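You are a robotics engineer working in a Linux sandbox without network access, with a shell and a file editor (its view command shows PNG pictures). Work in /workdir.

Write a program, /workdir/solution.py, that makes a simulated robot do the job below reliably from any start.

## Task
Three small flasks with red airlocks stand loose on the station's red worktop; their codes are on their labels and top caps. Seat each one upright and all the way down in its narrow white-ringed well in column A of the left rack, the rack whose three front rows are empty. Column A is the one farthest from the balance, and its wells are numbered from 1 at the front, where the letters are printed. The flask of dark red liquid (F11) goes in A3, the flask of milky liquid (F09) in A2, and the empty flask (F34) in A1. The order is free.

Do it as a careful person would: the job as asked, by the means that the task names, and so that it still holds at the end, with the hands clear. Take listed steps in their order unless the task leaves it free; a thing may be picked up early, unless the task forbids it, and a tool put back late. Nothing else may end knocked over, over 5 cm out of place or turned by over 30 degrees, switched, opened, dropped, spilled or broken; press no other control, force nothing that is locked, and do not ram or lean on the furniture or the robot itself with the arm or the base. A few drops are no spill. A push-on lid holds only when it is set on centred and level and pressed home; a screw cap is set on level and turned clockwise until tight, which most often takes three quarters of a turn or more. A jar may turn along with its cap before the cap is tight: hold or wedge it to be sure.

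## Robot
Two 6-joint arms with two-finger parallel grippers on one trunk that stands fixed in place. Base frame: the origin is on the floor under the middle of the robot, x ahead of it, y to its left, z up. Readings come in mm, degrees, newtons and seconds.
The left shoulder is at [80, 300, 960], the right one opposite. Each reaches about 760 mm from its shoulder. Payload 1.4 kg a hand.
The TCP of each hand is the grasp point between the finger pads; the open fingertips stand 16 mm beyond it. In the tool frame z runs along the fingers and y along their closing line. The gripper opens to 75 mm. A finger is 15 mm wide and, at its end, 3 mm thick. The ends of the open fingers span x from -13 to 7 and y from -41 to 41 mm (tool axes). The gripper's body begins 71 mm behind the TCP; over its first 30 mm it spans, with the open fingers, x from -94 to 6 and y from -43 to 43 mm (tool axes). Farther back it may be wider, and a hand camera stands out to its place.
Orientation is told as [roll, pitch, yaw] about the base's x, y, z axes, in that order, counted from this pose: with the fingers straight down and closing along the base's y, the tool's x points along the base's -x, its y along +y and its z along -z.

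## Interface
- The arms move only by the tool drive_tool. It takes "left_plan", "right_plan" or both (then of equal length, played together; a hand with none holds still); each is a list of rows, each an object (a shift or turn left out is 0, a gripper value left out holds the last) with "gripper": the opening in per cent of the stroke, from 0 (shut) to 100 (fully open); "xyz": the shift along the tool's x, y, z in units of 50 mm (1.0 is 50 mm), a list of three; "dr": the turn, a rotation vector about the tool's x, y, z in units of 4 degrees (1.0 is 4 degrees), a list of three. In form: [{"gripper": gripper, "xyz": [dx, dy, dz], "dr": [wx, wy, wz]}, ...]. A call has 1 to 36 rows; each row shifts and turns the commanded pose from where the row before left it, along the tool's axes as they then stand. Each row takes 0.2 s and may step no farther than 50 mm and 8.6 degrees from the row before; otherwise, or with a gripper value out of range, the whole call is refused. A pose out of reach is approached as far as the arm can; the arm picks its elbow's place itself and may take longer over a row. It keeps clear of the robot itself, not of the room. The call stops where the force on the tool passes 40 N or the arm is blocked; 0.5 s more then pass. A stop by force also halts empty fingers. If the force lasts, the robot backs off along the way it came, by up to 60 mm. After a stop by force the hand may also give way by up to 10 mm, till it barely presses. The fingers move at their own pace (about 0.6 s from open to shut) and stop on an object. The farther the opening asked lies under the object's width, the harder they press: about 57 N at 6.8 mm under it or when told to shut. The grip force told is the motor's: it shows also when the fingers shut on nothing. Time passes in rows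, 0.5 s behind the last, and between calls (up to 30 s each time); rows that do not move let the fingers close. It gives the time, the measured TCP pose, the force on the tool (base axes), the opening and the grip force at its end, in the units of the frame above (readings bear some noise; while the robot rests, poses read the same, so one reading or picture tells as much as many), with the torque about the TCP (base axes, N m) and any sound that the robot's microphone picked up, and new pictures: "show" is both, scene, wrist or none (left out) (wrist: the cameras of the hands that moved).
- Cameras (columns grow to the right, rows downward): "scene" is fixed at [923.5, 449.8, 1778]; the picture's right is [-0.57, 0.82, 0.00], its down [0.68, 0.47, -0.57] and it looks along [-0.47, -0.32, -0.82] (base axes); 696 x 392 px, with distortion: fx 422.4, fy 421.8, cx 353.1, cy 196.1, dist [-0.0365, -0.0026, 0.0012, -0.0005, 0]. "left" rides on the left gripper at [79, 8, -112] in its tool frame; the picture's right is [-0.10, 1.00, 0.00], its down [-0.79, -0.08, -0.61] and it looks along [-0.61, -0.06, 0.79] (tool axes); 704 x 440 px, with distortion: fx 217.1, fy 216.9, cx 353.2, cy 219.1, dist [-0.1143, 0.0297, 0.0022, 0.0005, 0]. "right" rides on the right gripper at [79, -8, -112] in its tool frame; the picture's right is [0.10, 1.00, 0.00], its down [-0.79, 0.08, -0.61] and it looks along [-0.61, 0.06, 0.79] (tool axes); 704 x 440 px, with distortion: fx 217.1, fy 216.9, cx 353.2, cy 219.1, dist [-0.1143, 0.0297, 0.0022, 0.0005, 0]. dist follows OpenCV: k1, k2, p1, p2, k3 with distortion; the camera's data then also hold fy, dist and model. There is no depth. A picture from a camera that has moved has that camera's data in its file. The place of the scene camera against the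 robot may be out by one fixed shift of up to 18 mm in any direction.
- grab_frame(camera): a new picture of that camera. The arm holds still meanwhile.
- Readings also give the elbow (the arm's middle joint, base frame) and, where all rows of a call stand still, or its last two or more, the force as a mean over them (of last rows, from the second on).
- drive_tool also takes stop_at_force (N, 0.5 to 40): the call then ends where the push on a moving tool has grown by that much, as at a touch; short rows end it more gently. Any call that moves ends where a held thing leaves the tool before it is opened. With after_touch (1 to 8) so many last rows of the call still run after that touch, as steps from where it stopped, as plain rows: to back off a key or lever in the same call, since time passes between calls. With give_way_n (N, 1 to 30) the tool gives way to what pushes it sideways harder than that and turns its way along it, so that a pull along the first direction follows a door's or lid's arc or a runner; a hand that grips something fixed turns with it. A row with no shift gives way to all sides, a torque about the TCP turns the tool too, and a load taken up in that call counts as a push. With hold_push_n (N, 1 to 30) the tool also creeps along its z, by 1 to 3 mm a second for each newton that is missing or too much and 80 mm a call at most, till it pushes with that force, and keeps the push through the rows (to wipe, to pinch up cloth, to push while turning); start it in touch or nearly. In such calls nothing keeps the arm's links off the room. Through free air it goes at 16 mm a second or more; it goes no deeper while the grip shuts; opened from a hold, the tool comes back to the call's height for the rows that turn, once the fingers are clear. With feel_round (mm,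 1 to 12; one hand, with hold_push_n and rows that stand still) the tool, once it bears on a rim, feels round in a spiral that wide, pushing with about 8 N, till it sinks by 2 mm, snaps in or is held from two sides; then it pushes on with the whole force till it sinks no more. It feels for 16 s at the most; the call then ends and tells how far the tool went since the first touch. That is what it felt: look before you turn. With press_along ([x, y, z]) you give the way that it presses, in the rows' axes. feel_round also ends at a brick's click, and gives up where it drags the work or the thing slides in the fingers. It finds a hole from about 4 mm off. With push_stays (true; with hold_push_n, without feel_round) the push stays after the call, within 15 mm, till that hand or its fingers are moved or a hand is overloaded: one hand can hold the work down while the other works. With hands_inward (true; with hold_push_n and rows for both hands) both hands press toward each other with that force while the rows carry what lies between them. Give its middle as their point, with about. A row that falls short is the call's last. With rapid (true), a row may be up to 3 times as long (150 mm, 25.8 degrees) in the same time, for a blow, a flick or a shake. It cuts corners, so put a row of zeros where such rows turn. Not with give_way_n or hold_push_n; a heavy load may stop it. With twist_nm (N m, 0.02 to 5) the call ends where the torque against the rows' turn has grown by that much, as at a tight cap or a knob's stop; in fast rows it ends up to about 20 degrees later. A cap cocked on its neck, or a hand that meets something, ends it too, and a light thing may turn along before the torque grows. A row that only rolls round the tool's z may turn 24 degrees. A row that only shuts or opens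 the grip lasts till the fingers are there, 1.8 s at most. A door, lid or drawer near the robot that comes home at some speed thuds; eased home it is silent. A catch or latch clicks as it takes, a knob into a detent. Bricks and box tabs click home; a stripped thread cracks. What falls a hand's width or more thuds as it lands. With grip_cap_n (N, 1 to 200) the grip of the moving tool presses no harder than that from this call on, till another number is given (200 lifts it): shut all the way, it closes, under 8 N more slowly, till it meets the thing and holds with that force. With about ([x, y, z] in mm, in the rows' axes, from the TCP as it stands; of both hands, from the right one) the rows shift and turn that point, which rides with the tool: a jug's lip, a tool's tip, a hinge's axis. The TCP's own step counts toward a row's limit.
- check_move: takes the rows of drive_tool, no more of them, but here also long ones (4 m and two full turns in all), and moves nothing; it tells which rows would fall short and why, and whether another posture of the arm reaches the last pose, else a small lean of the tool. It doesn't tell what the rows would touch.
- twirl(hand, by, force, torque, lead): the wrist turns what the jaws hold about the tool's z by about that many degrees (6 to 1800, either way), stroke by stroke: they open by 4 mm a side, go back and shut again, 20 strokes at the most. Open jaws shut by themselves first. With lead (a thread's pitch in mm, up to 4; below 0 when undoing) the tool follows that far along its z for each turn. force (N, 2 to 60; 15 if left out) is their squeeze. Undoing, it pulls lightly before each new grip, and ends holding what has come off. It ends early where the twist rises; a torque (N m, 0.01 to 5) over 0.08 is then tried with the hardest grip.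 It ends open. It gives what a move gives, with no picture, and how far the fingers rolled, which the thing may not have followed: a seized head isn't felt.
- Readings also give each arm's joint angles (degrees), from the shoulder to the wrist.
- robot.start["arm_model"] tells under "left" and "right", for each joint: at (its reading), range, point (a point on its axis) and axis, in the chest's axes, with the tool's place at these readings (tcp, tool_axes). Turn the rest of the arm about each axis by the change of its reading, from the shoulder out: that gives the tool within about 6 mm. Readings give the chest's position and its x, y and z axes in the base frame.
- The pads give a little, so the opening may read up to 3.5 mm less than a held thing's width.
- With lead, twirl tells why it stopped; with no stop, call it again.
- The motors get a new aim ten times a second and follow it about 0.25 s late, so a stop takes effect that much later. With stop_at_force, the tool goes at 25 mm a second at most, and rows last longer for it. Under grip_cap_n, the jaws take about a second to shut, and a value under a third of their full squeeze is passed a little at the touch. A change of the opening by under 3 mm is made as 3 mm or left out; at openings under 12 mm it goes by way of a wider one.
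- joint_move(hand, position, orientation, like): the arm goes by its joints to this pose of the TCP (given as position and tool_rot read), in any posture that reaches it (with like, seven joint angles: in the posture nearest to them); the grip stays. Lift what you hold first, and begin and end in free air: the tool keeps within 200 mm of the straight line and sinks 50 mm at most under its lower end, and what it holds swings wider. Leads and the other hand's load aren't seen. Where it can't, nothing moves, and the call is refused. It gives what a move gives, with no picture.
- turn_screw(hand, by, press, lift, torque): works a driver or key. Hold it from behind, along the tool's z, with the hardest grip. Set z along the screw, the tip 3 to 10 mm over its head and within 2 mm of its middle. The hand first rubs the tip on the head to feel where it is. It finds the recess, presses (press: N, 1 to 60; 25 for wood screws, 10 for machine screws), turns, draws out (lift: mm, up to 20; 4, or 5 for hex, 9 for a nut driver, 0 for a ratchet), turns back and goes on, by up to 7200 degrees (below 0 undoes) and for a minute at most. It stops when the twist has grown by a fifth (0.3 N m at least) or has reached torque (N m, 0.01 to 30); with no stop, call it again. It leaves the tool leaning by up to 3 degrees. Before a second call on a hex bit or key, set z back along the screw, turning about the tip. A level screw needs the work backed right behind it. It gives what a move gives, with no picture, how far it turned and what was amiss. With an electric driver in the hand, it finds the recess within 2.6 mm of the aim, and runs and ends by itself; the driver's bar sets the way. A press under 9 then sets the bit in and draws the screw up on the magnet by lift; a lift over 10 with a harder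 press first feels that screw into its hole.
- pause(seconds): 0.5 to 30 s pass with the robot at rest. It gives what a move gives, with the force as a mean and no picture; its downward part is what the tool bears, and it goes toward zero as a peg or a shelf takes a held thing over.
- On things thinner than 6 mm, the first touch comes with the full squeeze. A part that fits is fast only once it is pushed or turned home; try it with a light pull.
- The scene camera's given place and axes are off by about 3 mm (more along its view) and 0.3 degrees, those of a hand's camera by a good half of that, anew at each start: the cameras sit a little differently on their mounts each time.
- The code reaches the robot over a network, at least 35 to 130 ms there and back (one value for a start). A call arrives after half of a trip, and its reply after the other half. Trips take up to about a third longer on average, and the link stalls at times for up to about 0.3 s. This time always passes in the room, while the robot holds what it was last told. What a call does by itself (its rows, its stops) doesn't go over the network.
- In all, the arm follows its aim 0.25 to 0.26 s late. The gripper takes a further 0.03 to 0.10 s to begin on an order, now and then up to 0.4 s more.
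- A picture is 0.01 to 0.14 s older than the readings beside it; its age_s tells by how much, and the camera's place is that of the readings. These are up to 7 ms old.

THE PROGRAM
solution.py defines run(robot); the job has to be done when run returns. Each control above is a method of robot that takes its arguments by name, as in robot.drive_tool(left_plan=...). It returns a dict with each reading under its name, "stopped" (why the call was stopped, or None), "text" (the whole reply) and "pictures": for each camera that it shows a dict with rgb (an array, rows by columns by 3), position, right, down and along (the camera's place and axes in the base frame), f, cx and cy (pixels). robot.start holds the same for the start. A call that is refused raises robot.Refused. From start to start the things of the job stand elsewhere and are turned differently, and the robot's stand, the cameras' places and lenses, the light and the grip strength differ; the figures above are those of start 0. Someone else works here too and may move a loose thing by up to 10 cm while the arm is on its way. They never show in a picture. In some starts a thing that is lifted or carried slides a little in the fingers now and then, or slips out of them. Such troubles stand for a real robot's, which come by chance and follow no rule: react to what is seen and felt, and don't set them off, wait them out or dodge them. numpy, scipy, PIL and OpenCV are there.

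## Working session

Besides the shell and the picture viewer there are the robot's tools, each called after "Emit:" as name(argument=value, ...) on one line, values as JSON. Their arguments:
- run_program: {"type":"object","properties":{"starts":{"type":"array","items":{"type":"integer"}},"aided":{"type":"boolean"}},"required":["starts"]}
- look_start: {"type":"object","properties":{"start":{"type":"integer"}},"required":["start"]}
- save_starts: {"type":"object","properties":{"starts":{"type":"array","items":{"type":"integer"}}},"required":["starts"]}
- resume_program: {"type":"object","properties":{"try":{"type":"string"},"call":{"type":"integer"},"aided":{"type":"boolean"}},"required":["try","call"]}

Start 0 reads:
time_s: 0.0
left_position: [306.8, 300.1, 884.1]
left_tool_rot: [-0.4, -0.3, -0.1]
left_ft_force: [-0.1, 0.2, -0.3]
left_wrist_torque: [0.03, -0.02, 0.0]
left_width: 75.0
left_gripper_force: 0.0
left_joint angles: [-0.2, 8.0, 0.0, 118.4, 53.4, 89.6, -0.3]
left_elbow: [117.2, 300.1, 1221.1]
right_position: [396.0, -302.9, 884.1]
right_tool_rot: [-0.4, 0.3, 0.0]
right_ft_force: [0.2, 0.0, 0.2]
right_wrist_torque: [0.03, 0.0, -0.03]
right_width: 75.0
right_gripper_force: 0.1
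right_joint angles: [-0.3, 26.8, 0.0, 93.4, 60.1, 90.4, -0.3]
right_elbow: [198.9, -301.0, 1196.0]
chest position: [0.0, -0.1, 960.1]
chest axes: [[1.0, 0.0, 0.0], [0.0, 1.0, 0.0], [0.0, 0.0, 1.0]]
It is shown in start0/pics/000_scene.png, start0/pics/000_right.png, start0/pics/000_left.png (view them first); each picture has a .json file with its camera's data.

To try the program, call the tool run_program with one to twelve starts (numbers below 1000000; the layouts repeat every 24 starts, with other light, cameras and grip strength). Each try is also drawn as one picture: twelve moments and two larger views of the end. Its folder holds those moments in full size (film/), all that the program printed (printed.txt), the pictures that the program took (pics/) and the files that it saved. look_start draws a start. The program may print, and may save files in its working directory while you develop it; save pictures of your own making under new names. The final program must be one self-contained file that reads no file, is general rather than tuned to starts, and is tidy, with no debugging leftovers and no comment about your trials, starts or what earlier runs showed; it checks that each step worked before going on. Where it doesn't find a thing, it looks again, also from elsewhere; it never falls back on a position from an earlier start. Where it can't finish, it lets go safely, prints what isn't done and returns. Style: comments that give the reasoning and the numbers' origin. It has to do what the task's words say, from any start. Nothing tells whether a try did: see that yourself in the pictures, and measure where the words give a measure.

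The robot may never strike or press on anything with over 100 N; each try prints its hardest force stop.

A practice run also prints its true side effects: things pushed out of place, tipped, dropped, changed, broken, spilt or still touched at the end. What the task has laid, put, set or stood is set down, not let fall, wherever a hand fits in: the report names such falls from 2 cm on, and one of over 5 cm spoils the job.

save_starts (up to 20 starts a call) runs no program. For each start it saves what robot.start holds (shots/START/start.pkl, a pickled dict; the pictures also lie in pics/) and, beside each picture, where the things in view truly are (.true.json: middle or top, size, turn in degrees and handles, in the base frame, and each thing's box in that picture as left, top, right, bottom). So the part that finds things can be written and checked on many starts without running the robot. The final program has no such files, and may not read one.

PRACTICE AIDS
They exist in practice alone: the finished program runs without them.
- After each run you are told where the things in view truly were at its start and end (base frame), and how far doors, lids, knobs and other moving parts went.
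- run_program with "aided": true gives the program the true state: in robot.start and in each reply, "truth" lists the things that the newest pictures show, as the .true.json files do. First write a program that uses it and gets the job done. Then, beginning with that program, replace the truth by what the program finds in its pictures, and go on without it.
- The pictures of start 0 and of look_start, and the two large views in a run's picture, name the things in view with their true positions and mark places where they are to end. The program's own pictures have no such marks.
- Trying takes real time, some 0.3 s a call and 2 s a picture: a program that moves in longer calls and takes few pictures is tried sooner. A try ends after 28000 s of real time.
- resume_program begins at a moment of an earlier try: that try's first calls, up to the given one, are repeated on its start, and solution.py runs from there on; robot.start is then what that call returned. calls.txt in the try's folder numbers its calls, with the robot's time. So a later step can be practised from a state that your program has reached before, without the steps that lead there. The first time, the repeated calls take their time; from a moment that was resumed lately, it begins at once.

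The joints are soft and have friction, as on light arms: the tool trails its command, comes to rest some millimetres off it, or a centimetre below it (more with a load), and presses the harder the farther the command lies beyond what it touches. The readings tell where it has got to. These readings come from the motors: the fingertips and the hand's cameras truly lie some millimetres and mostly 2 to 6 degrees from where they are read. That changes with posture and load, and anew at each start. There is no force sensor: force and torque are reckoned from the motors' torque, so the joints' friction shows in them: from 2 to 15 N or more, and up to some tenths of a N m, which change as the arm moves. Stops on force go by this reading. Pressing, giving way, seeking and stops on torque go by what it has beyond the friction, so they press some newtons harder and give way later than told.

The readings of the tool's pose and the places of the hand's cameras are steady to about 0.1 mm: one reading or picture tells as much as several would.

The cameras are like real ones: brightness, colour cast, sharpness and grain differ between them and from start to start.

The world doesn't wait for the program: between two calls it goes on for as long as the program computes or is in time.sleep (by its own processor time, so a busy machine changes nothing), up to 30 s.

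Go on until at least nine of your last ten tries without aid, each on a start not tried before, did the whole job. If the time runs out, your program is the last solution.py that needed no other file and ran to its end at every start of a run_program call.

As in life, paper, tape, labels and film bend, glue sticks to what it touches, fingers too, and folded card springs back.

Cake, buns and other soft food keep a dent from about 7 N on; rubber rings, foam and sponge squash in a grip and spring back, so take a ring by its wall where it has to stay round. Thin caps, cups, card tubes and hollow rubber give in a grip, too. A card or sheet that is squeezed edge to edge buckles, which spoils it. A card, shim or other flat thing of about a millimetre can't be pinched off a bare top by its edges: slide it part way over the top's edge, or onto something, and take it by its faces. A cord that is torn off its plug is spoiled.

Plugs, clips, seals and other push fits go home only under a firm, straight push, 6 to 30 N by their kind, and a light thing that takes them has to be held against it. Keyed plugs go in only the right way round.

```bash
cd /workdir; ls -laR . | head -50; cat start0/pics/*.json; nproc; free -g; python3 -V; python3 -c "import cv2, scipy, numpy; print(cv2.__version__, scipy.__version__, numpy.__version__)"; pip list 2>/dev/null
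```

```text
.:
total 16
drwxr-xr-x  4 agent agent 4096 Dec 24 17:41 .
drwxr-xr-x 22 root  root  4096 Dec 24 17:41 ..
drwxr-xr-x  2 agent agent 4096 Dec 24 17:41 pics
drwxr-xr-x  3 agent agent 4096 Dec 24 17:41 start0

./pics:
total 8
drwxr-xr-x 2 agent agent 4096 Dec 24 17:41 .
drwxr-xr-x 4 agent agent 4096 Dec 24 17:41 ..

./start0:
total 12
drwxr-xr-x 3 agent agent 4096 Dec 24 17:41 .
drwxr-xr-x 4 agent agent 4096 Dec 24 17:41 ..
drwxr-xr-x 2 agent agent 4096 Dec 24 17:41 pics

./start0/pics:
total 1156
drwxr-xr-x 2 agent agent   4096 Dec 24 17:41 .
drwxr-xr-x 3 agent agent   4096 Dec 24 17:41 ..
-rw-r--r-- 1 agent agent    274 Jan  1  1970 000_left.json
-rw-r--r-- 1 agent agent 420413 Jan  1  1970 000_left.png
-rw-r--r-- 1 agent agent    272 Jan  1  1970 000_right.json
-rw-r--r-- 1 agent agent 335734 Jan  1  1970 000_right.png
-rw-r--r-- 1 agent agent    275 Jan  1  1970 000_scene.json
-rw-r--r-- 1 agent agent 404490 Jan  1  1970 000_scene.png
{"position": [227.2, 307.9, 995.9], "right": [0.0986, 0.9951, -0.0059], "down": [0.7839, -0.0741, 0.6164], "along": [0.613, -0.0654, -0.7874], "f": 217.1, "cx": 353.2, "cy": 219.1, "fy": 216.9, "dist": [-0.1143, 0.0297, 0.0022, 0.0005, 0], "model": "radial", "age_s": 0.118}{"position": [317.8, -310.0, 996.8], "right": [-0.0988, 0.995, -0.0056], "down": [0.79, 0.0819, 0.6076], "along": [0.6051, 0.0556, -0.7942], "f": 217.1, "cx": 353.2, "cy": 219.1, "fy": 216.9, "dist": [-0.1143, 0.0297, 0.0022, 0.0005, 0], "model": "radial", "age_s": 0.127}{"position": [923.5, 449.8, 1778.0], "right": [-0.5679, 0.8231, 0.0], "down": [0.6777, 0.4676, -0.5674], "along": [-0.467, -0.3223, -0.8234], "f": 422.4, "cx": 353.1, "cy": 196.1, "fy": 421.8, "dist": [-0.0365, -0.0026, 0.0012, -0.0005, 0], "model": "radial", "age_s": 0.122}2
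               total        used        free      shared  buff/cache   available
Mem:               3           0           3           0           0           3
Swap:              0           0           0
Python 3.13.15
4.12.0 1.16.1 2.3.5
```

View /workdir/start0/pics/000_scene.png

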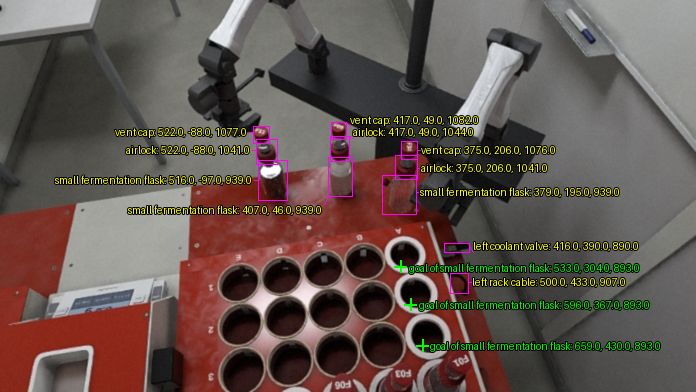

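View /workdir/start0/pics/000_left.png

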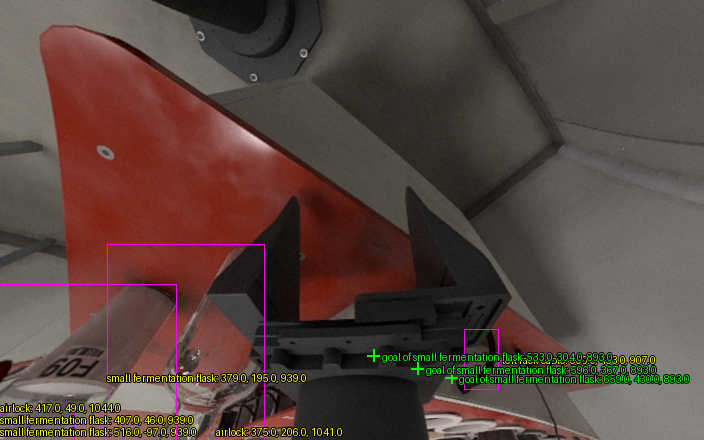

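View /workdir/start0/pics/000_right.png

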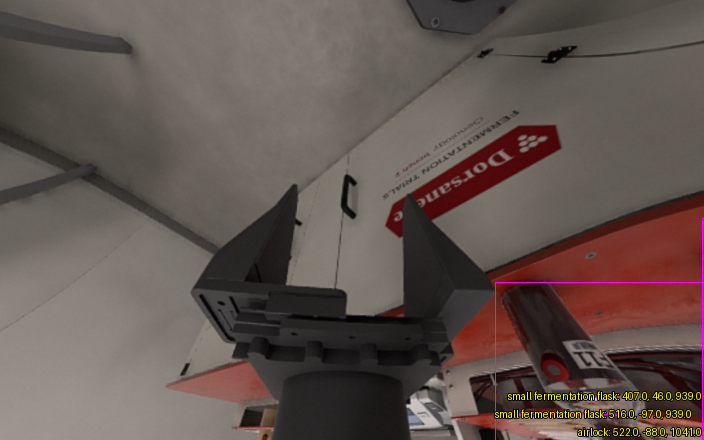

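Emit:
save_starts(starts=[0,1,2,3,4,5,6,7,8,9,10,11,12,13,14,15,16,17,18,19])

```text
shots/0: start.pkl, pics/000_scene.true.json, pics/000_right.true.json, pics/000_left.true.json
shots/1: start.pkl, pics/000_scene.true.json, pics/000_right.true.json, pics/000_left.true.json
shots/2: start.pkl, pics/000_scene.true.json, pics/000_right.true.json, pics/000_left.true.json
shots/3: start.pkl, pics/000_scene.true.json, pics/000_right.true.json, pics/000_left.true.json
shots/4: start.pkl, pics/000_scene.true.json, pics/000_right.true.json, pics/000_left.true.json
shots/5: start.pkl, pics/000_scene.true.json, pics/000_right.true.json, pics/000_left.true.json
shots/6: start.pkl, pics/000_scene.true.json, pics/000_right.true.json, pics/000_left.true.json
shots/7: start.pkl, pics/000_scene.true.json, pics/000_right.true.json, pics/000_left.true.json
shots/8: start.pkl, pics/000_scene.true.json, pics/000_right.true.json, pics/000_left.true.json
shots/9: start.pkl, pics/000_scene.true.json, pics/000_right.true.json, pics/000_left.true.json
shots/10: start.pkl, pics/000_scene.true.json, pics/000_right.true.json, pics/000_left.true.json
shots/11: start.pkl, pics/000_scene.true.json, pics/000_right.true.json, pics/000_left.true.json
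shots/12: start.pkl, pics/000_scene.true.json, pics/000_right.true.json, pics/000_left.true.json
shots/13: start.pkl, pics/000_scene.true.json, pics/000_right.true.json, pics/000_left.true.json
shots/14: start.pkl, pics/000_scene.true.json, pics/000_right.true.json, pics/000_left.true.json
shots/15: start.pkl, pics/000_scene.true.json, pics/000_right.true.json, pics/000_left.true.json
shots/16: start.pkl, pics/000_scene.true.json, pics/000_right.true.json, pics/000_left.true.json
shots/17: start.pkl, pics/000_scene.true.json, pics/000_right.true.json, pics/000_left.true.json
shots/18: start.pkl, pics/000_scene.true.json, pics/000_right.true.json, pics/000_left.true.json
shots/19: start.pkl, pics/000_scene.true.json, pics/000_right.true.json, pics/000_left.true.json
```

Emit:
look_start(start=1)

```text
time_s: 0.0
left_position: [305.5, 299.2, 884.8]
left_tool_rot: [0.1, 0.0, -0.6]
left_ft_force: [0.7, 0.6, 1.0]
left_wrist_torque: [-0.04, -0.02, 0.01]
left_width: 75.0
left_gripper_force: 0.2
left_joint angles: [0.3, 7.9, 0.0, 118.3, 53.7, 90.1, -0.3]
left_elbow: [116.0, 299.9, 1221.1]
right_position: [398.6, -297.7, 884.5]
right_tool_rot: [0.4, -0.4, 0.5]
right_ft_force: [0.3, 0.3, -0.4]
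right_wrist_torque: [0.02, 0.03, 0.0]
right_width: 75.0
right_gripper_force: 0.1
right_joint angles: [0.2, 26.8, 0.0, 93.2, 59.6, 89.6, -0.3]
right_elbow: [199.1, -299.0, 1196.1]
chest position: [-0.1, 0.1, 960.0]
chest axes: [[1.0, 0.0, 0.0], [0.0, 1.0, 0.0], [0.0, 0.0, 1.0]]
pictures: runs/002_start1/pics/000_scene.png, runs/002_start1/pics/000_right.png, runs/002_start1/pics/000_left.png
```

Emit:
save_starts(starts=[20,21,22,23,24,25,26,27,28,29,30,31,32,33,34,35,36,37,38,39])

```text
shots/20: start.pkl, pics/000_scene.true.json, pics/000_right.true.json, pics/000_left.true.json
shots/21: start.pkl, pics/000_scene.true.json, pics/000_right.true.json, pics/000_left.true.json
shots/22: start.pkl, pics/000_scene.true.json, pics/000_right.true.json, pics/000_left.true.json
shots/23: start.pkl, pics/000_scene.true.json, pics/000_right.true.json, pics/000_left.true.json
shots/24: start.pkl, pics/000_scene.true.json, pics/000_right.true.json, pics/000_left.true.json
shots/25: start.pkl, pics/000_scene.true.json, pics/000_right.true.json, pics/000_left.true.json
shots/26: start.pkl, pics/000_scene.true.json, pics/000_right.true.json, pics/000_left.true.json
shots/27: start.pkl, pics/000_scene.true.json, pics/000_right.true.json, pics/000_left.true.json
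shots/28: start.pkl, pics/000_scene.true.json, pics/000_right.true.json, pics/000_left.true.json
shots/29: start.pkl, pics/000_scene.true.json, pics/000_right.true.json, pics/000_left.true.json
shots/30: start.pkl, pics/000_scene.true.json, pics/000_right.true.json, pics/000_left.true.json
shots/31: start.pkl, pics/000_scene.true.json, pics/000_right.true.json, pics/000_left.true.json
shots/32: start.pkl, pics/000_scene.true.json, pics/000_right.true.json, pics/000_left.true.json
shots/33: start.pkl, pics/000_scene.true.json, pics/000_right.true.json, pics/000_left.true.json
shots/34: start.pkl, pics/000_scene.true.json, pics/000_right.true.json, pics/000_left.true.json
shots/35: start.pkl, pics/000_scene.true.json, pics/000_right.true.json, pics/000_left.true.json
shots/36: start.pkl, pics/000_scene.true.json, pics/000_right.true.json, pics/000_left.true.json
shots/37: start.pkl, pics/000_scene.true.json, pics/000_right.true.json, pics/000_left.true.json
shots/38: start.pkl, pics/000_scene.true.json, pics/000_right.true.json, pics/000_left.true.json
shots/39: start.pkl, pics/000_scene.true.json, pics/000_right.true.json, pics/000_left.true.json
```

```bash
cd /workdir; ls -R shots/0; cat shots/0/pics/000_scene.true.json; echo; python3 -c "
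import pickle
s=pickle.load(open('shots/0/start.pkl','rb'))
for k,v in s.items():
    if k=='pictures':
        for c,p in v.items(): print(c,{a:(b if a!='rgb' else b.shape) for a,b in p.items()})
    else: print(k,repr(v))
"
```

```text
shots/0:
pics
start.pkl

shots/0/pics:
000_left.json
000_left.png
000_left.true.json
000_right.json
000_right.png
000_right.true.json
000_scene.json
000_scene.png
000_scene.true.json
{"time_s": 0.0, "things": [{"name": "small fermentation flask", "centre": [516.0, -97.0, 939.0], "size": [58.0, 80.0, 159.0], "yaw": -30.0, "tilt": 0, "foot_top_z": [860.0, 1019.0], "box": [258, 160, 287, 200]}, {"name": "left rack well A3", "top": [659.0, 430.0, 893.0], "size": [64.0, 64.0], "yaw": -45.0}, {"name": "small fermentation flask", "centre": [407.0, 46.0, 939.0], "size": [58.0, 80.0, 159.0], "yaw": -70.0, "tilt": 0, "foot_top_z": [860.0, 1019.0], "box": [328, 157, 352, 196]}, {"name": "left rack well A2", "top": [596.0, 367.0, 893.0], "size": [64.0, 64.0], "yaw": -45.0}, {"name": "small fermentation flask", "centre": [379.0, 195.0, 939.0], "size": [58.0, 80.0, 159.0], "yaw": 19.0, "tilt": 0, "foot_top_z": [860.0, 1019.0], "box": [382, 175, 416, 214]}, {"name": "left rack well A1", "top": [533.0, 304.0, 893.0], "size": [64.0, 64.0], "yaw": -45.0}, {"name": "left coolant valve", "centre": [416.0, 390.0, 890.0], "handles": [[412.0, 394.0, 891.0]], "moves": "turns", "axis": [0.0, 0.0, 1.0], "pivot": [438.0, 368.0, 890.0], "now": 0.0, "shut_open": [0.0, 90.0], "box": [444, 243, 469, 252]}, {"name": "airlock", "centre": [375.0, 206.0, 1041.0], "size": [44.0, 44.0, 83.0], "yaw": 19.0, "tilt": 0, "foot_top_z": [999.0, 1082.0], "box": [395, 155, 417, 179]}, {"name": "vent cap", "centre": [375.0, 206.0, 1076.0], "size": [32.0, 32.0, 22.0], "yaw": 19.0, "tilt":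 0, "foot_top_z": [1065.0, 1087.0], "box": [401, 141, 417, 159]}, {"name": "left rack cable", "centre": [500.0, 433.0, 907.0], "corners": [[499.0, 449.0, 869.0], [496.0, 445.0, 888.0], [513.0, 406.0, 930.0], [513.0, 406.0, 930.0]], "top_z": 930.0, "box": [450, 273, 468, 293]}, {"name": "airlock", "centre": [522.0, -88.0, 1041.0], "size": [44.0, 44.0, 84.0], "yaw": -30.0, "tilt": 0, "foot_top_z": [999.0, 1083.0], "box": [256, 139, 277, 164]}, {"name": "airlock", "centre": [417.0, 49.0, 1044.0], "size": [44.0, 44.0, 89.0], "yaw": -70.0, "tilt": 0, "foot_top_z": [999.0, 1089.0], "box": [330, 136, 349, 161]}, {"name": "vent cap", "centre": [522.0, -88.0, 1077.0], "size": [32.0, 32.0, 22.0], "yaw": -30.0, "tilt": 0, "foot_top_z": [1066.0, 1088.0], "box": [253, 126, 269, 143]}, {"name": "vent cap", "centre": [417.0, 49.0, 1082.0], "size": [32.0, 32.0, 22.0], "yaw": -70.0, "tilt": 0, "foot_top_z": [1071.0, 1093.0], "box": [331, 122, 346, 139]}]}
stopped None
text 'time_s: 0.0\nleft_position: [306.8, 300.1, 884.1]\nleft_tool_rot: [-0.4, -0.3, -0.1]\nleft_ft_force: [-0.1, 0.2, -0.3]\nleft_wrist_torque: [0.03, -0.02, 0.0]\nleft_width: 75.0\nleft_gripper_force: 0.0\nleft_joint angles: [-0.2, 8.0, 0.0, 118.4, 53.4, 89.6, -0.3]\nleft_elbow: [117.2, 300.1, 1221.1]\nright_position: [396.0, -302.9, 884.1]\nright_tool_rot: [-0.4, 0.3, 0.0]\nright_ft_force: [0.2, 0.0, 0.2]\nright_wrist_torque: [0.03, 0.0, -0.03]\nright_width: 75.0\nright_gripper_force: 0.1\nright_joint angles: [-0.3, 26.8, 0.0, 93.4, 60.1, 90.4, -0.3]\nright_elbow: [198.9, -301.0, 1196.0]\nchest position: [0.0, -0.1, 960.1]\nchest axes: [[1.0, 0.0, 0.0], [0.0, 1.0, 0.0], [0.0, 0.0, 1.0]]'
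time_s 0.0
left_position [306.8, 300.1, 884.1]
left_tool_rot [-0.4, -0.3, -0.1]
left_ft_force [-0.1, 0.2, -0.3]
left_wrist_torque [0.03, -0.02, 0.0]
left_width 75.0
left_gripper_force 0.0
left_joint angles [-0.2, 8.0, 0.0, 118.4, 53.4, 89.6, -0.3]
left_elbow [117.2, 300.1, 1221.1]
right_position [396.0, -302.9, 884.1]
right_tool_rot [-0.4, 0.3, 0.0]
right_ft_force [0.2, 0.0, 0.2]
right_wrist_torque [0.03, 0.0, -0.03]
right_width 75.0
right_gripper_force 0.1
right_joint angles [-0.3, 26.8, 0.0, 93.4, 60.1, 90.4, -0.3]
right_elbow [198.9, -301.0, 1196.0]
chest position [0.0, -0.1, 960.1]
chest axes [[1.0, 0.0, 0.0], [0.0, 1.0, 0.0], [0.0, 0.0, 1.0]]
scene {'position': array([ 923.5,  449.8, 1778. ]), 'right': array([-0.5679,  0.8231,  0.    ]), 'down': array([ 0.6777,  0.4676, -0.5674]), 'along': array([-0.467 , -0.3223, -0.8234]), 'f': 422.4, 'cx': 353.1, 'cy': 196.1, 'fy': 421.8, 'dist': array([-0.0365, -0.0026,  0.0012, -0.0005,  0.    ]), 'model': 'radial', 'age_s': 0.122, 'rgb': (392, 696, 3)}
right {'position': array([ 317.8, -310. ,  996.8]), 'right': array([-0.0988,  0.995 , -0.0056]), 'down': array([0.79  , 0.0819, 0.6076]), 'along': array([ 0.6051,  0.0556, -0.7942]), 'f': 217.1, 'cx': 353.2, 'cy': 219.1, 'fy': 216.9, 'dist': array([-0.1143,  0.0297,  0.0022,  0.0005,  0.    ]), 'model': 'radial', 'age_s': 0.127, 'rgb': (440, 704, 3)}
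left {'position': array([227.2, 307.9, 995.9]), 'right': array([ 0.0986,  0.9951, -0.0059]), 'down': array([ 0.7839, -0.0741,  0.6164]), 'along': array([ 0.613 , -0.0654, -0.7874]), 'f': 217.1, 'cx': 353.2, 'cy': 219.1, 'fy': 216.9, 'dist': array([-0.1143,  0.0297,  0.0022,  0.0005,  0.    ]), 'model': 'radial', 'age_s': 0.118, 'rgb': (440, 704, 3)}
arm_model {'left': {'at': [-0.22, 7.98, 0.0, 118.36, 53.35, 89.62, -0.31], 'range': [[-148.0, 173.0], [-88.0, 118.0], [0.0, 0.0], [2.0, 175.0], [-88.0, 88.0], [2.0, 178.0], [-118.0, 118.0]], 'point': [[60.0, 300.0, -40.9], [80.0, 300.1, 0.0], [80.0, 300.1, 0.0], [116.7, 300.2, 261.4], [349.6, 301.1, 164.6], [389.4, 301.3, 90.8], [350.1, 300.9, 55.3]], 'axis': [[0.0, 0.0, -1.0], [-0.0039, 1.0, 0.0], [0.0, 0.0, 0.0], [-0.0039, 1.0, 0.0], [-0.0039, 1.0, 0.0], [1.0, 0.0039, 0.0053], [-0.0053, 0.0066, 1.0]], 'slides': [False, False, False, False, False, False, False], 'tcp': [306.8, 300.1, -76.0], 'tool_axes': [[-1.0, 0.0015, -0.0053], [0.0016, 1.0, -0.0066], [0.0053, -0.0066, -1.0]]}, 'right': {'at': [-0.28, 26.83, 0.0, 93.37, 60.05, 90.37, -0.32], 'range': [[-148.0, 173.0], [-88.0, 118.0], [0.0, 0.0], [2.0, 175.0], [-88.0, 88.0], [2.0, 178.0], [-118.0, 118.0]], 'point': [[60.0, -300.0, -40.9], [80.0, -300.1, 0.0], [80.0, -300.1, 0.0], [199.2, -300.6, 235.6], [441.1, -301.8, 164.2], [480.3, -302.0, 90.0], [440.6, -302.1, 54.9]], 'axis': [[0.0, 0.0, 1.0], [0.0048, 1.0, 0.0], [0.0, 0.0, 0.0], [0.0048, 1.0, 0.0], [0.0048, 1.0, 0.0], [-1.0, 0.0048, 0.0045], [-0.0045, -0.0065, -1.0]], 'slides': [False, False, False, False, False, False, False], 'tcp': [396.0, -303.0, -75.9], 'tool_axes': [[-1.0, -0.0008, 0.0045], [-0.0008, 1.0, -0.0065], [-0.0045, -0.0065, -1.0]]}}
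```

```bash
cd /workdir; mkdir -p dev; cat > dev/mont.py <<'E'
import cv2, numpy as np, sys
def mont(ims, cols, out):
    h=max(i.shape[0] for i in ims); w=max(i.shape[1] for i in ims)
    rows=(len(ims)+cols-1)//cols
    M=np.zeros((rows*h,cols*w,3),np.uint8)
    for k,i in enumerate(ims):
        M[(k//cols)*h:(k//cols)*h+i.shape[0],(k%cols)*w:(k%cols)*w+i.shape[1]]=i
    cv2.imwrite(out,M)
E
python3 - <<'E'
import sys; sys.path.insert(0,'dev')
from mont import *
import json
for b in range(2):
    ims=[]
    for s in range(12*b,12*b+12):
        im=cv2.imread(f'shots/{s}/pics/000_scene.png'); cv2.putText(im,str(s),(5,25),0,0.8,(0,255,255),2); ims.append(im)
    mont(ims,3,f'dev/m{b}.png')
import pickle
for s in range(40):
    t=json.load(open(f'shots/{s}/pics/000_scene.true.json'))['things']
    st=pickle.load(open(f'shots/{s}/start.pkl','rb'))
    print(s,'cam',st['pictures']['scene']['position'],'L',st['left_position'],'R',st['right_position'])
    print('    wells',[(x['name'][-2:],x['top'],x['yaw']) for x in t if 'well' in x['name']])
    print('    flasks',[(x['centre'],x['yaw']) for x in t if 'flask' in x['name']])
    print('    caps',[(x['centre']) for x in t if 'cap' in x['name']], set(x['name'] for x in t)-{'vent cap','airlock','small fermentation flask','left rack well A1','left rack well A2','left rack well A3'})
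E
```

```text
0 cam [ 923.5  449.8 1778. ] L [306.8, 300.1, 884.1] R [396.0, -302.9, 884.1]
    wells [('A3', [659.0, 430.0, 893.0], -45.0), ('A2', [596.0, 367.0, 893.0], -45.0), ('A1', [533.0, 304.0, 893.0], -45.0)]
    flasks [([516.0, -97.0, 939.0], -30.0), ([407.0, 46.0, 939.0], -70.0), ([379.0, 195.0, 939.0], 19.0)]
    caps [[375.0, 206.0, 1076.0], [522.0, -88.0, 1077.0], [417.0, 49.0, 1082.0]] {'left coolant valve', 'left rack cable'}
1 cam [1697.4  -74.7 1296.4] L [305.5, 299.2, 884.8] R [398.6, -297.7, 884.5]
    wells [('A2', [596.0, 367.0, 893.0], -45.0), ('A1', [533.0, 304.0, 893.0], -45.0)]
    flasks [([582.0, -63.0, 939.0], -2.0), ([423.0, 100.0, 939.0], 46.0), ([345.0, 178.0, 939.0], 113.0)]
    caps [[334.0, 173.0, 1076.0], [415.0, 108.0, 1082.0], [582.0, -52.0, 1077.0]] {'left rack cable'}
2 cam [ 179.3 -479.5 1652.7] L [308.6, 300.0, 885.8] R [397.4, -302.4, 884.3]
    wells []
    flasks [([543.0, -49.0, 939.0], -64.0), ([424.0, 9.0, 939.0], -109.0), ([291.0, 165.0, 939.0], -165.0)]
    caps [[294.0, 154.0, 1076.0], [553.0, -44.0, 1077.0], [435.0, 5.0, 1082.0]] {'left rack cable'}
3 cam [ 839.3 -690.2 1193.7] L [307.0, 302.6, 884.8] R [398.0, -302.8, 884.3]
    wells [('A2', [596.0, 367.0, 893.0], -45.0), ('A1', [533.0, 304.0, 893.0], -45.0)]
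    flasks [([619.0, 14.0, 939.0], -57.0), ([502.0, 44.0, 939.0], -8.0), ([429.0, 166.0, 939.0], 65.0)]
    caps [[419.0, 170.0, 1076.0], [503.0, 55.0, 1082.0], [629.0, 21.0, 1077.0]] {'left rack cable'}
4 cam [1373.9   43.8 1190.4] L [305.3, 300.5, 886.2] R [397.8, -300.8, 885.6]
    wells [('A2', [596.0, 367.0, 893.0], -45.0), ('A1', [533.0, 304.0, 893.0], -45.0)]
    flasks [([577.0, -110.0, 939.0], 77.0), ([517.0, -7.0, 939.0], 159.0), ([295.0, 162.0, 939.0], 16.0)]
    caps [[292.0, 173.0, 1076.0], [566.0, -107.0, 1077.0], [513.0, -18.0, 1082.0]] {'left rack cable'}
5 cam [1286.  -243.2 1237. ] L [306.1, 302.7, 885.0] R [397.5, -299.9, 884.5]
    wells [('A2', [596.0, 367.0, 893.0], -45.0), ('A1', [533.0, 304.0, 893.0], -45.0)]
    flasks [([537.0, -116.0, 939.0], 111.0), ([543.0, 127.0, 939.0], -75.0), ([306.0, 130.0, 939.0], -2.0)]
    caps [[306.0, 141.0, 1076.0], [526.0, -120.0, 1077.0], [554.0, 130.0, 1082.0]] {'left rack cable'}
6 cam [ 610.4 1023.3 1329.4] L [288.7, 376.6, 888.0] R [397.3, -299.5, 882.9]
    wells []
    flasks [([485.0, -76.0, 939.0], -17.0), ([463.0, 129.0, 939.0], -72.0), ([379.0, 256.0, 939.0], -143.0)]
    caps [[385.0, 247.0, 1076.0], [488.0, -65.0, 1077.0], [474.0, 133.0, 1082.0]] {'left coolant valve', 'left rack cable'}
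7 cam [1208.3  170.6 1594.5] L [305.8, 302.0, 886.7] R [398.5, -300.2, 885.7]
    wells [('A1', [533.0, 304.0, 893.0], -45.0)]
    flasks [([549.0, -125.0, 939.0], -140.0), ([514.0, 125.0, 939.0], -68.0), ([368.0, 98.0, 939.0], -130.0)]
    caps [[376.0, 91.0, 1076.0], [556.0, -134.0, 1077.0], [525.0, 129.0, 1082.0]] {'left coolant valve', 'left rack cable'}
8 cam [ 975.8  571.3 1644.4] L [306.3, 301.3, 887.3] R [399.6, -300.8, 886.8]
    wells [('A3', [659.0, 430.0, 893.0], -45.0), ('A2', [596.0, 367.0, 893.0], -45.0)]
    flasks [([607.0, -144.0, 939.0], 86.0), ([440.0, 99.0, 939.0], -153.0), ([352.0, 166.0, 939.0], -132.0)]
    caps [[361.0, 158.0, 1076.0], [595.0, -143.0, 1077.0], [445.0, 89.0, 1082.0]] {'left coolant valve', 'left rack cable'}
9 cam [ 513.6  767.5 1663.9] L [304.3, 301.6, 886.5] R [397.0, -299.5, 884.8]
    wells [('A3', [659.0, 430.0, 893.0], -45.0), ('A2', [596.0, 367.0, 893.0], -45.0)]
    flasks [([693.0, -27.0, 939.0], -44.0), ([430.0, -16.0, 939.0], -148.0), ([430.0, 201.0, 939.0], -171.0)]
    caps [[432.0, 190.0, 1076.0], [436.0, -25.0, 1082.0]] {'left coolant valve', 'left rack cable'}
10 cam [ 681.5 -706.3 1342.6] L [306.2, 302.5, 885.1] R [398.0, -297.8, 884.3]
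    wells [('A2', [631.0, 402.0, 893.0], -45.0), ('A1', [569.0, 339.0, 893.0], -45.0)]
    flasks [([610.0, -7.0, 939.0], -131.0), ([531.0, 83.0, 939.0], 6.0), ([438.0, 201.0, 939.0], -59.0)]
    caps [[448.0, 207.0, 1076.0], [530.0, 94.0, 1082.0], [618.0, -14.0, 1077.0]] {'left rack cable'}
11 cam [ 658.  -712.8 1302.3] L [289.5, 376.2, 887.4] R [397.6, -299.4, 884.4]
    wells [('A2', [596.0, 367.0, 893.0], -45.0), ('A1', [533.0, 304.0, 893.0], -45.0)]
    flasks [([594.0, -78.0, 939.0], -66.0), ([357.0, 57.0, 939.0], -20.0), ([377.0, 211.0, 939.0], -60.0)]
    caps [[387.0, 217.0, 1076.0], [604.0, -74.0, 1077.0], [361.0, 68.0, 1082.0]] {'left coolant valve'}
12 cam [1218.8  324.3 2051.5] L [305.9, 298.5, 884.5] R [397.5, -300.0, 884.2]
    wells [('A3', [659.0, 430.0, 893.0], -45.0), ('A2', [596.0, 367.0, 893.0], -45.0), ('A1', [533.0, 304.0, 893.0], -45.0)]
    flasks [([651.0, 20.0, 939.0], 44.0), ([379.0, 29.0, 939.0], -22.0), ([521.0, 140.0, 939.0], -70.0)]
    caps [[531.0, 144.0, 1076.0], [383.0, 40.0, 1082.0]] {'left coolant valve', 'left rack cable'}
13 cam [1087.8  553.1 1536.1] L [306.2, 298.2, 885.4] R [397.8, -300.7, 884.6]
    wells []
    flasks [([731.0, -98.0, 939.0], 52.0), ([453.0, -34.0, 939.0], -68.0), ([461.0, 139.0, 939.0], -121.0)]
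    caps [[471.0, 133.0, 1076.0], [464.0, -30.0, 1082.0], [722.0, -91.0, 1077.0]] {'left coolant valve', 'left rack cable'}
14 cam [ 954.9  603.6 1719.3] L [305.7, 300.0, 884.8] R [398.0, -302.5, 884.0]
    wells [('A3', [694.0, 465.0, 893.0], -45.0), ('A2', [631.0, 402.0, 893.0], -45.0), ('A1', [569.0, 339.0, 893.0], -45.0)]
    flasks [([523.0, -47.0, 939.0], -86.0), ([562.0, 87.0, 939.0], -163.0), ([444.0, 197.0, 939.0], -105.0)]
    caps [[455.0, 194.0, 1076.0], [534.0, -46.0, 1077.0], [566.0, 76.0, 1082.0]] {'left coolant valve', 'left rack cable'}
15 cam [1035.7  300.6 1757.8] L [292.7, 377.2, 885.7] R [398.3, -299.9, 885.7]
    wells [('A3', [659.0, 430.0, 893.0], -45.0), ('A2', [596.0, 367.0, 893.0], -45.0), ('A1', [533.0, 304.0, 893.0], -45.0)]
    flasks [([561.0, -107.0, 939.0], 135.0), ([460.0, 77.0, 939.0], -124.0), ([351.0, 206.0, 939.0], -83.0)]
    caps [[362.0, 208.0, 1076.0], [553.0, -115.0, 1077.0], [470.0, 71.0, 1082.0]] {'left coolant valve', 'left rack cable'}
16 cam [ 906.1 -523.3 1505. ] L [306.3, 299.0, 884.7] R [396.4, -299.4, 884.4]
    wells [('A2', [596.0, 367.0, 893.0], -45.0), ('A1', [533.0, 304.0, 893.0], -45.0)]
    flasks [([494.0, -15.0, 939.0], -43.0), ([545.0, 96.0, 939.0], -88.0), ([287.0, 144.0, 939.0], 38.0)]
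    caps [[280.0, 153.0, 1076.0], [502.0, -7.0, 1077.0], [556.0, 97.0, 1082.0]] {'left rack cable'}
17 cam [1605.5 -375.9 1288.4] L [307.6, 299.1, 885.0] R [397.2, -299.9, 884.7]
    wells []
    flasks [([588.0, 15.0, 939.0], -39.0), ([450.0, 55.0, 939.0], 162.0), ([380.0, 168.0, 939.0], 15.0)]
    caps [[377.0, 179.0, 1076.0], [447.0, 44.0, 1082.0], [595.0, 24.0, 1077.0]] {'left rack cable'}
18 cam [ 799.6  597.3 1778.8] L [293.1, 377.9, 884.9] R [395.7, -298.4, 884.2]
    wells [('A3', [659.0, 430.0, 893.0], -45.0), ('A2', [596.0, 367.0, 893.0], -45.0), ('A1', [533.0, 304.0, 893.0], -45.0)]
    flasks [([564.0, -84.0, 939.0], 178.0), ([446.0, 110.0, 939.0], -176.0), ([416.0, 246.0, 939.0], -117.0)]
    caps [[426.0, 241.0, 1076.0], [564.0, -95.0, 1077.0], [447.0, 99.0, 1082.0]] {'left coolant valve', 'left rack cable'}
19 cam [1372.6   62.7 1203.7] L [305.6, 300.3, 884.6] R [397.6, -299.8, 884.2]
    wells []
    flasks [([462.0, 1.0, 939.0], 177.0), ([509.0, 113.0, 939.0], 74.0), ([414.0, 201.0, 939.0], 104.0)]
    caps [[403.0, 198.0, 1076.0], [498.0, 116.0, 1082.0], [461.0, -10.0, 1077.0]] {'left rack cable'}
20 cam [ 869.   522.3 1754.5] L [307.1, 299.5, 885.5] R [397.8, -298.4, 884.6]
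    wells [('A3', [659.0, 430.0, 893.0], -45.0), ('A2', [596.0, 367.0, 893.0], -45.0), ('A1', [533.0, 304.0, 893.0], -45.0)]
    flasks [([598.0, -112.0, 939.0], -24.0), ([565.0, 114.0, 939.0], 35.0), ([437.0, 81.0, 939.0], -58.0)]
    caps [[446.0, 87.0, 1076.0], [602.0, -102.0, 1077.0], [559.0, 123.0, 1082.0]] {'left coolant valve', 'left rack cable'}
21 cam [ 774.2  905.6 1301.6] L [306.6, 299.9, 884.8] R [398.7, -302.3, 884.7]
    wells [('A2', [596.0, 367.0, 893.0], -45.0)]
    flasks [([691.0, -69.0, 939.0], -97.0), ([445.0, 100.0, 939.0], -144.0), ([329.0, 125.0, 939.0], 145.0)]
    caps [[322.0, 116.0, 1076.0], [452.0, 91.0, 1082.0], [702.0, -70.0, 1077.0]] {'left coolant valve', 'left rack cable'}
22 cam [1040.7 -563.1 1222. ] L [302.3, 300.4, 888.5] R [398.0, -303.2, 884.7]
    wells [('A2', [596.0, 367.0, 893.0], -45.0)]
    flasks [([495.0, -49.0, 939.0], 65.0), ([420.0, 42.0, 939.0], -116.0), ([409.0, 196.0, 939.0], -39.0)]
    caps [[416.0, 205.0, 1076.0], [485.0, -44.0, 1077.0], [430.0, 37.0, 1082.0]] {'left rack cable'}
23 cam [1207.2  500.  1358.5] L [380.4, 406.7, 889.6] R [398.6, -299.9, 885.7]
    wells [('A1', [692.0, 238.0, 893.0], -90.0)]
    flasks [([493.0, -96.0, 939.0], -173.0), ([396.0, 157.0, 939.0], 23.0), ([461.0, 296.0, 939.0], 152.0)]
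    caps [[456.0, 286.0, 1076.0], [494.0, -107.0, 1077.0], [392.0, 167.0, 1082.0]] {'balance test key', 'balance', 'left rack cable', 'left coolant valve', 'balance log key'}
24 cam [1006.2  479.  1704.6] L [306.9, 300.3, 884.5] R [395.8, -299.7, 884.2]
    wells [('A3', [659.0, 430.0, 893.0], -45.0), ('A2', [596.0, 367.0, 893.0], -45.0)]
    flasks [([516.0, -97.0, 939.0], -30.0), ([407.0, 46.0, 939.0], -70.0), ([379.0, 195.0, 939.0], 19.0)]
    caps [[375.0, 206.0, 1076.0], [522.0, -88.0, 1077.0], [417.0, 49.0, 1082.0]] {'left coolant valve', 'left rack cable'}
25 cam [1701.5  -95.2 1268.7] L [305.5, 302.2, 884.7] R [398.3, -303.1, 884.2]
    wells [('A2', [596.0, 367.0, 893.0], -45.0), ('A1', [533.0, 304.0, 893.0], -45.0)]
    flasks [([582.0, -63.0, 939.0], -2.0), ([423.0, 100.0, 939.0], 46.0), ([345.0, 178.0, 939.0], 113.0)]
    caps [[334.0, 173.0, 1076.0], [415.0, 108.0, 1082.0], [582.0, -52.0, 1077.0]] {'left rack cable'}
26 cam [ 881.  -598.9 1405.6] L [308.3, 302.1, 885.8] R [397.4, -302.5, 884.3]
    wells []
    flasks [([543.0, -49.0, 939.0], -64.0), ([424.0, 9.0, 939.0], -109.0), ([291.0, 165.0, 939.0], -165.0)]
    caps [[294.0, 154.0, 1076.0], [553.0, -44.0, 1077.0], [435.0, 5.0, 1082.0]] {'left rack cable'}
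27 cam [  655.6 -1055.5  1422. ] L [306.9, 301.5, 885.4] R [397.8, -300.9, 884.5]
    wells [('A2', [596.0, 367.0, 893.0], -45.0), ('A1', [533.0, 304.0, 893.0], -45.0)]
    flasks [([619.0, 14.0, 939.0], -57.0), ([502.0, 44.0, 939.0], -8.0), ([429.0, 166.0, 939.0], 65.0)]
    caps [[419.0, 170.0, 1076.0], [503.0, 55.0, 1082.0], [629.0, 21.0, 1077.0]] {'left rack cable'}
28 cam [1337.6 -124.9 1208.3] L [304.1, 302.8, 885.4] R [397.9, -300.6, 885.7]
    wells [('A2', [596.0, 367.0, 893.0], -45.0), ('A1', [533.0, 304.0, 893.0], -45.0)]
    flasks [([577.0, -110.0, 939.0], 77.0), ([517.0, -7.0, 939.0], 159.0), ([295.0, 162.0, 939.0], 16.0)]
    caps [[292.0, 173.0, 1076.0], [566.0, -107.0, 1077.0], [513.0, -18.0, 1082.0]] {'left rack cable'}
29 cam [1564.9 -349.2 1470.7] L [306.9, 298.1, 886.4] R [398.4, -300.2, 885.6]
    wells [('A2', [596.0, 367.0, 893.0], -45.0), ('A1', [533.0, 304.0, 893.0], -45.0)]
    flasks [([537.0, -116.0, 939.0], 111.0), ([543.0, 127.0, 939.0], -75.0), ([306.0, 130.0, 939.0], -2.0)]
    caps [[306.0, 141.0, 1076.0], [526.0, -120.0, 1077.0], [554.0, 130.0, 1082.0]] {'left rack cable'}
30 cam [ 702.8 -673.1 1383. ] L [289.2, 375.6, 889.0] R [397.6, -302.7, 883.1]
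    wells []
    flasks [([485.0, -76.0, 939.0], -17.0), ([463.0, 129.0, 939.0], -72.0), ([379.0, 256.0, 939.0], -143.0)]
    caps [[385.0, 247.0, 1076.0], [488.0, -65.0, 1077.0], [474.0, 133.0, 1082.0]] set()
31 cam [ 223.9 -426.3 1712. ] L [305.7, 301.6, 884.9] R [397.7, -300.5, 884.6]
    wells [('A1', [533.0, 304.0, 893.0], -45.0)]
    flasks [([549.0, -125.0, 939.0], -140.0), ([514.0, 125.0, 939.0], -68.0), ([368.0, 98.0, 939.0], -130.0)]
    caps [[376.0, 91.0, 1076.0], [556.0, -134.0, 1077.0], [525.0, 129.0, 1082.0]] {'left coolant valve', 'left rack cable'}
32 cam [ 686.2  929.8 1303.4] L [306.6, 300.1, 884.8] R [397.1, -298.7, 884.0]
    wells [('A2', [596.0, 367.0, 893.0], -45.0)]
    flasks [([607.0, -144.0, 939.0], 86.0), ([440.0, 99.0, 939.0], -153.0), ([352.0, 166.0, 939.0], -132.0)]
    caps [[361.0, 158.0, 1076.0], [595.0, -143.0, 1077.0], [445.0, 89.0, 1082.0]] {'left coolant valve', 'left rack cable'}
33 cam [1136.2  516.7 1534.9] L [305.9, 302.3, 886.6] R [396.7, -300.6, 884.5]
    wells []
    flasks [([693.0, -27.0, 939.0], -44.0), ([430.0, -16.0, 939.0], -148.0), ([430.0, 201.0, 939.0], -171.0)]
    caps [[432.0, 190.0, 1076.0], [436.0, -25.0, 1082.0]] {'left coolant valve', 'left rack cable'}
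34 cam [1151.8  600.3 1529.4] L [306.1, 298.4, 884.8] R [398.3, -297.9, 884.3]
    wells [('A2', [631.0, 402.0, 893.0], -45.0), ('A1', [569.0, 339.0, 893.0], -45.0)]
    flasks [([610.0, -7.0, 939.0], -131.0), ([531.0, 83.0, 939.0], 6.0), ([438.0, 201.0, 939.0], -59.0)]
    caps [[448.0, 207.0, 1076.0], [530.0, 94.0, 1082.0], [618.0, -14.0, 1077.0]] {'left coolant valve', 'left rack cable'}
35 cam [ 926.6 -634.  1202.5] L [289.3, 376.8, 887.3] R [398.0, -303.0, 884.3]
    wells [('A2', [596.0, 367.0, 893.0], -45.0), ('A1', [533.0, 304.0, 893.0], -45.0)]
    flasks [([594.0, -78.0, 939.0], -66.0), ([357.0, 57.0, 939.0], -20.0), ([377.0, 211.0, 939.0], -60.0)]
    caps [[387.0, 217.0, 1076.0], [604.0, -74.0, 1077.0], [361.0, 68.0, 1082.0]] set()
36 cam [ 873.   656.5 1679.4] L [305.7, 300.5, 884.8] R [397.5, -300.0, 884.4]
    wells [('A2', [596.0, 367.0, 893.0], -45.0), ('A1', [533.0, 304.0, 893.0], -45.0)]
    flasks [([651.0, 20.0, 939.0], 44.0), ([379.0, 29.0, 939.0], -22.0), ([521.0, 140.0, 939.0], -70.0)]
    caps [[531.0, 144.0, 1076.0], [383.0, 40.0, 1082.0]] {'left coolant valve', 'left rack cable'}
37 cam [ 697.6 -939.4 1705.7] L [307.0, 301.8, 885.1] R [397.5, -302.3, 884.6]
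    wells []
    flasks [([731.0, -98.0, 939.0], 52.0), ([453.0, -34.0, 939.0], -68.0), ([461.0, 139.0, 939.0], -121.0)]
    caps [[471.0, 133.0, 1076.0], [464.0, -30.0, 1082.0], [722.0, -91.0, 1077.0]] {'left rack cable'}
38 cam [ 863.5  711.2 1692.3] L [305.6, 300.0, 884.7] R [397.6, -301.7, 884.1]
    wells [('A2', [631.0, 402.0, 893.0], -45.0), ('A1', [569.0, 339.0, 893.0], -45.0)]
    flasks [([523.0, -47.0, 939.0], -86.0), ([562.0, 87.0, 939.0], -163.0), ([444.0, 197.0, 939.0], -105.0)]
    caps [[455.0, 194.0, 1076.0], [534.0, -46.0, 1077.0], [566.0, 76.0, 1082.0]] {'left coolant valve', 'left rack cable'}
39 cam [ 942.9  506.6 1754.5] L [292.8, 375.9, 884.8] R [398.0, -303.1, 884.5]
    wells [('A3', [659.0, 430.0, 893.0], -45.0), ('A2', [596.0, 367.0, 893.0], -45.0), ('A1', [533.0, 304.0, 893.0], -45.0)]
    flasks [([561.0, -107.0, 939.0], 135.0), ([460.0, 77.0, 939.0], -124.0), ([351.0, 206.0, 939.0], -83.0)]
    caps [[362.0, 208.0, 1076.0], [553.0, -115.0, 1077.0], [470.0, 71.0, 1082.0]] {'left coolant valve', 'left rack cable'}
```

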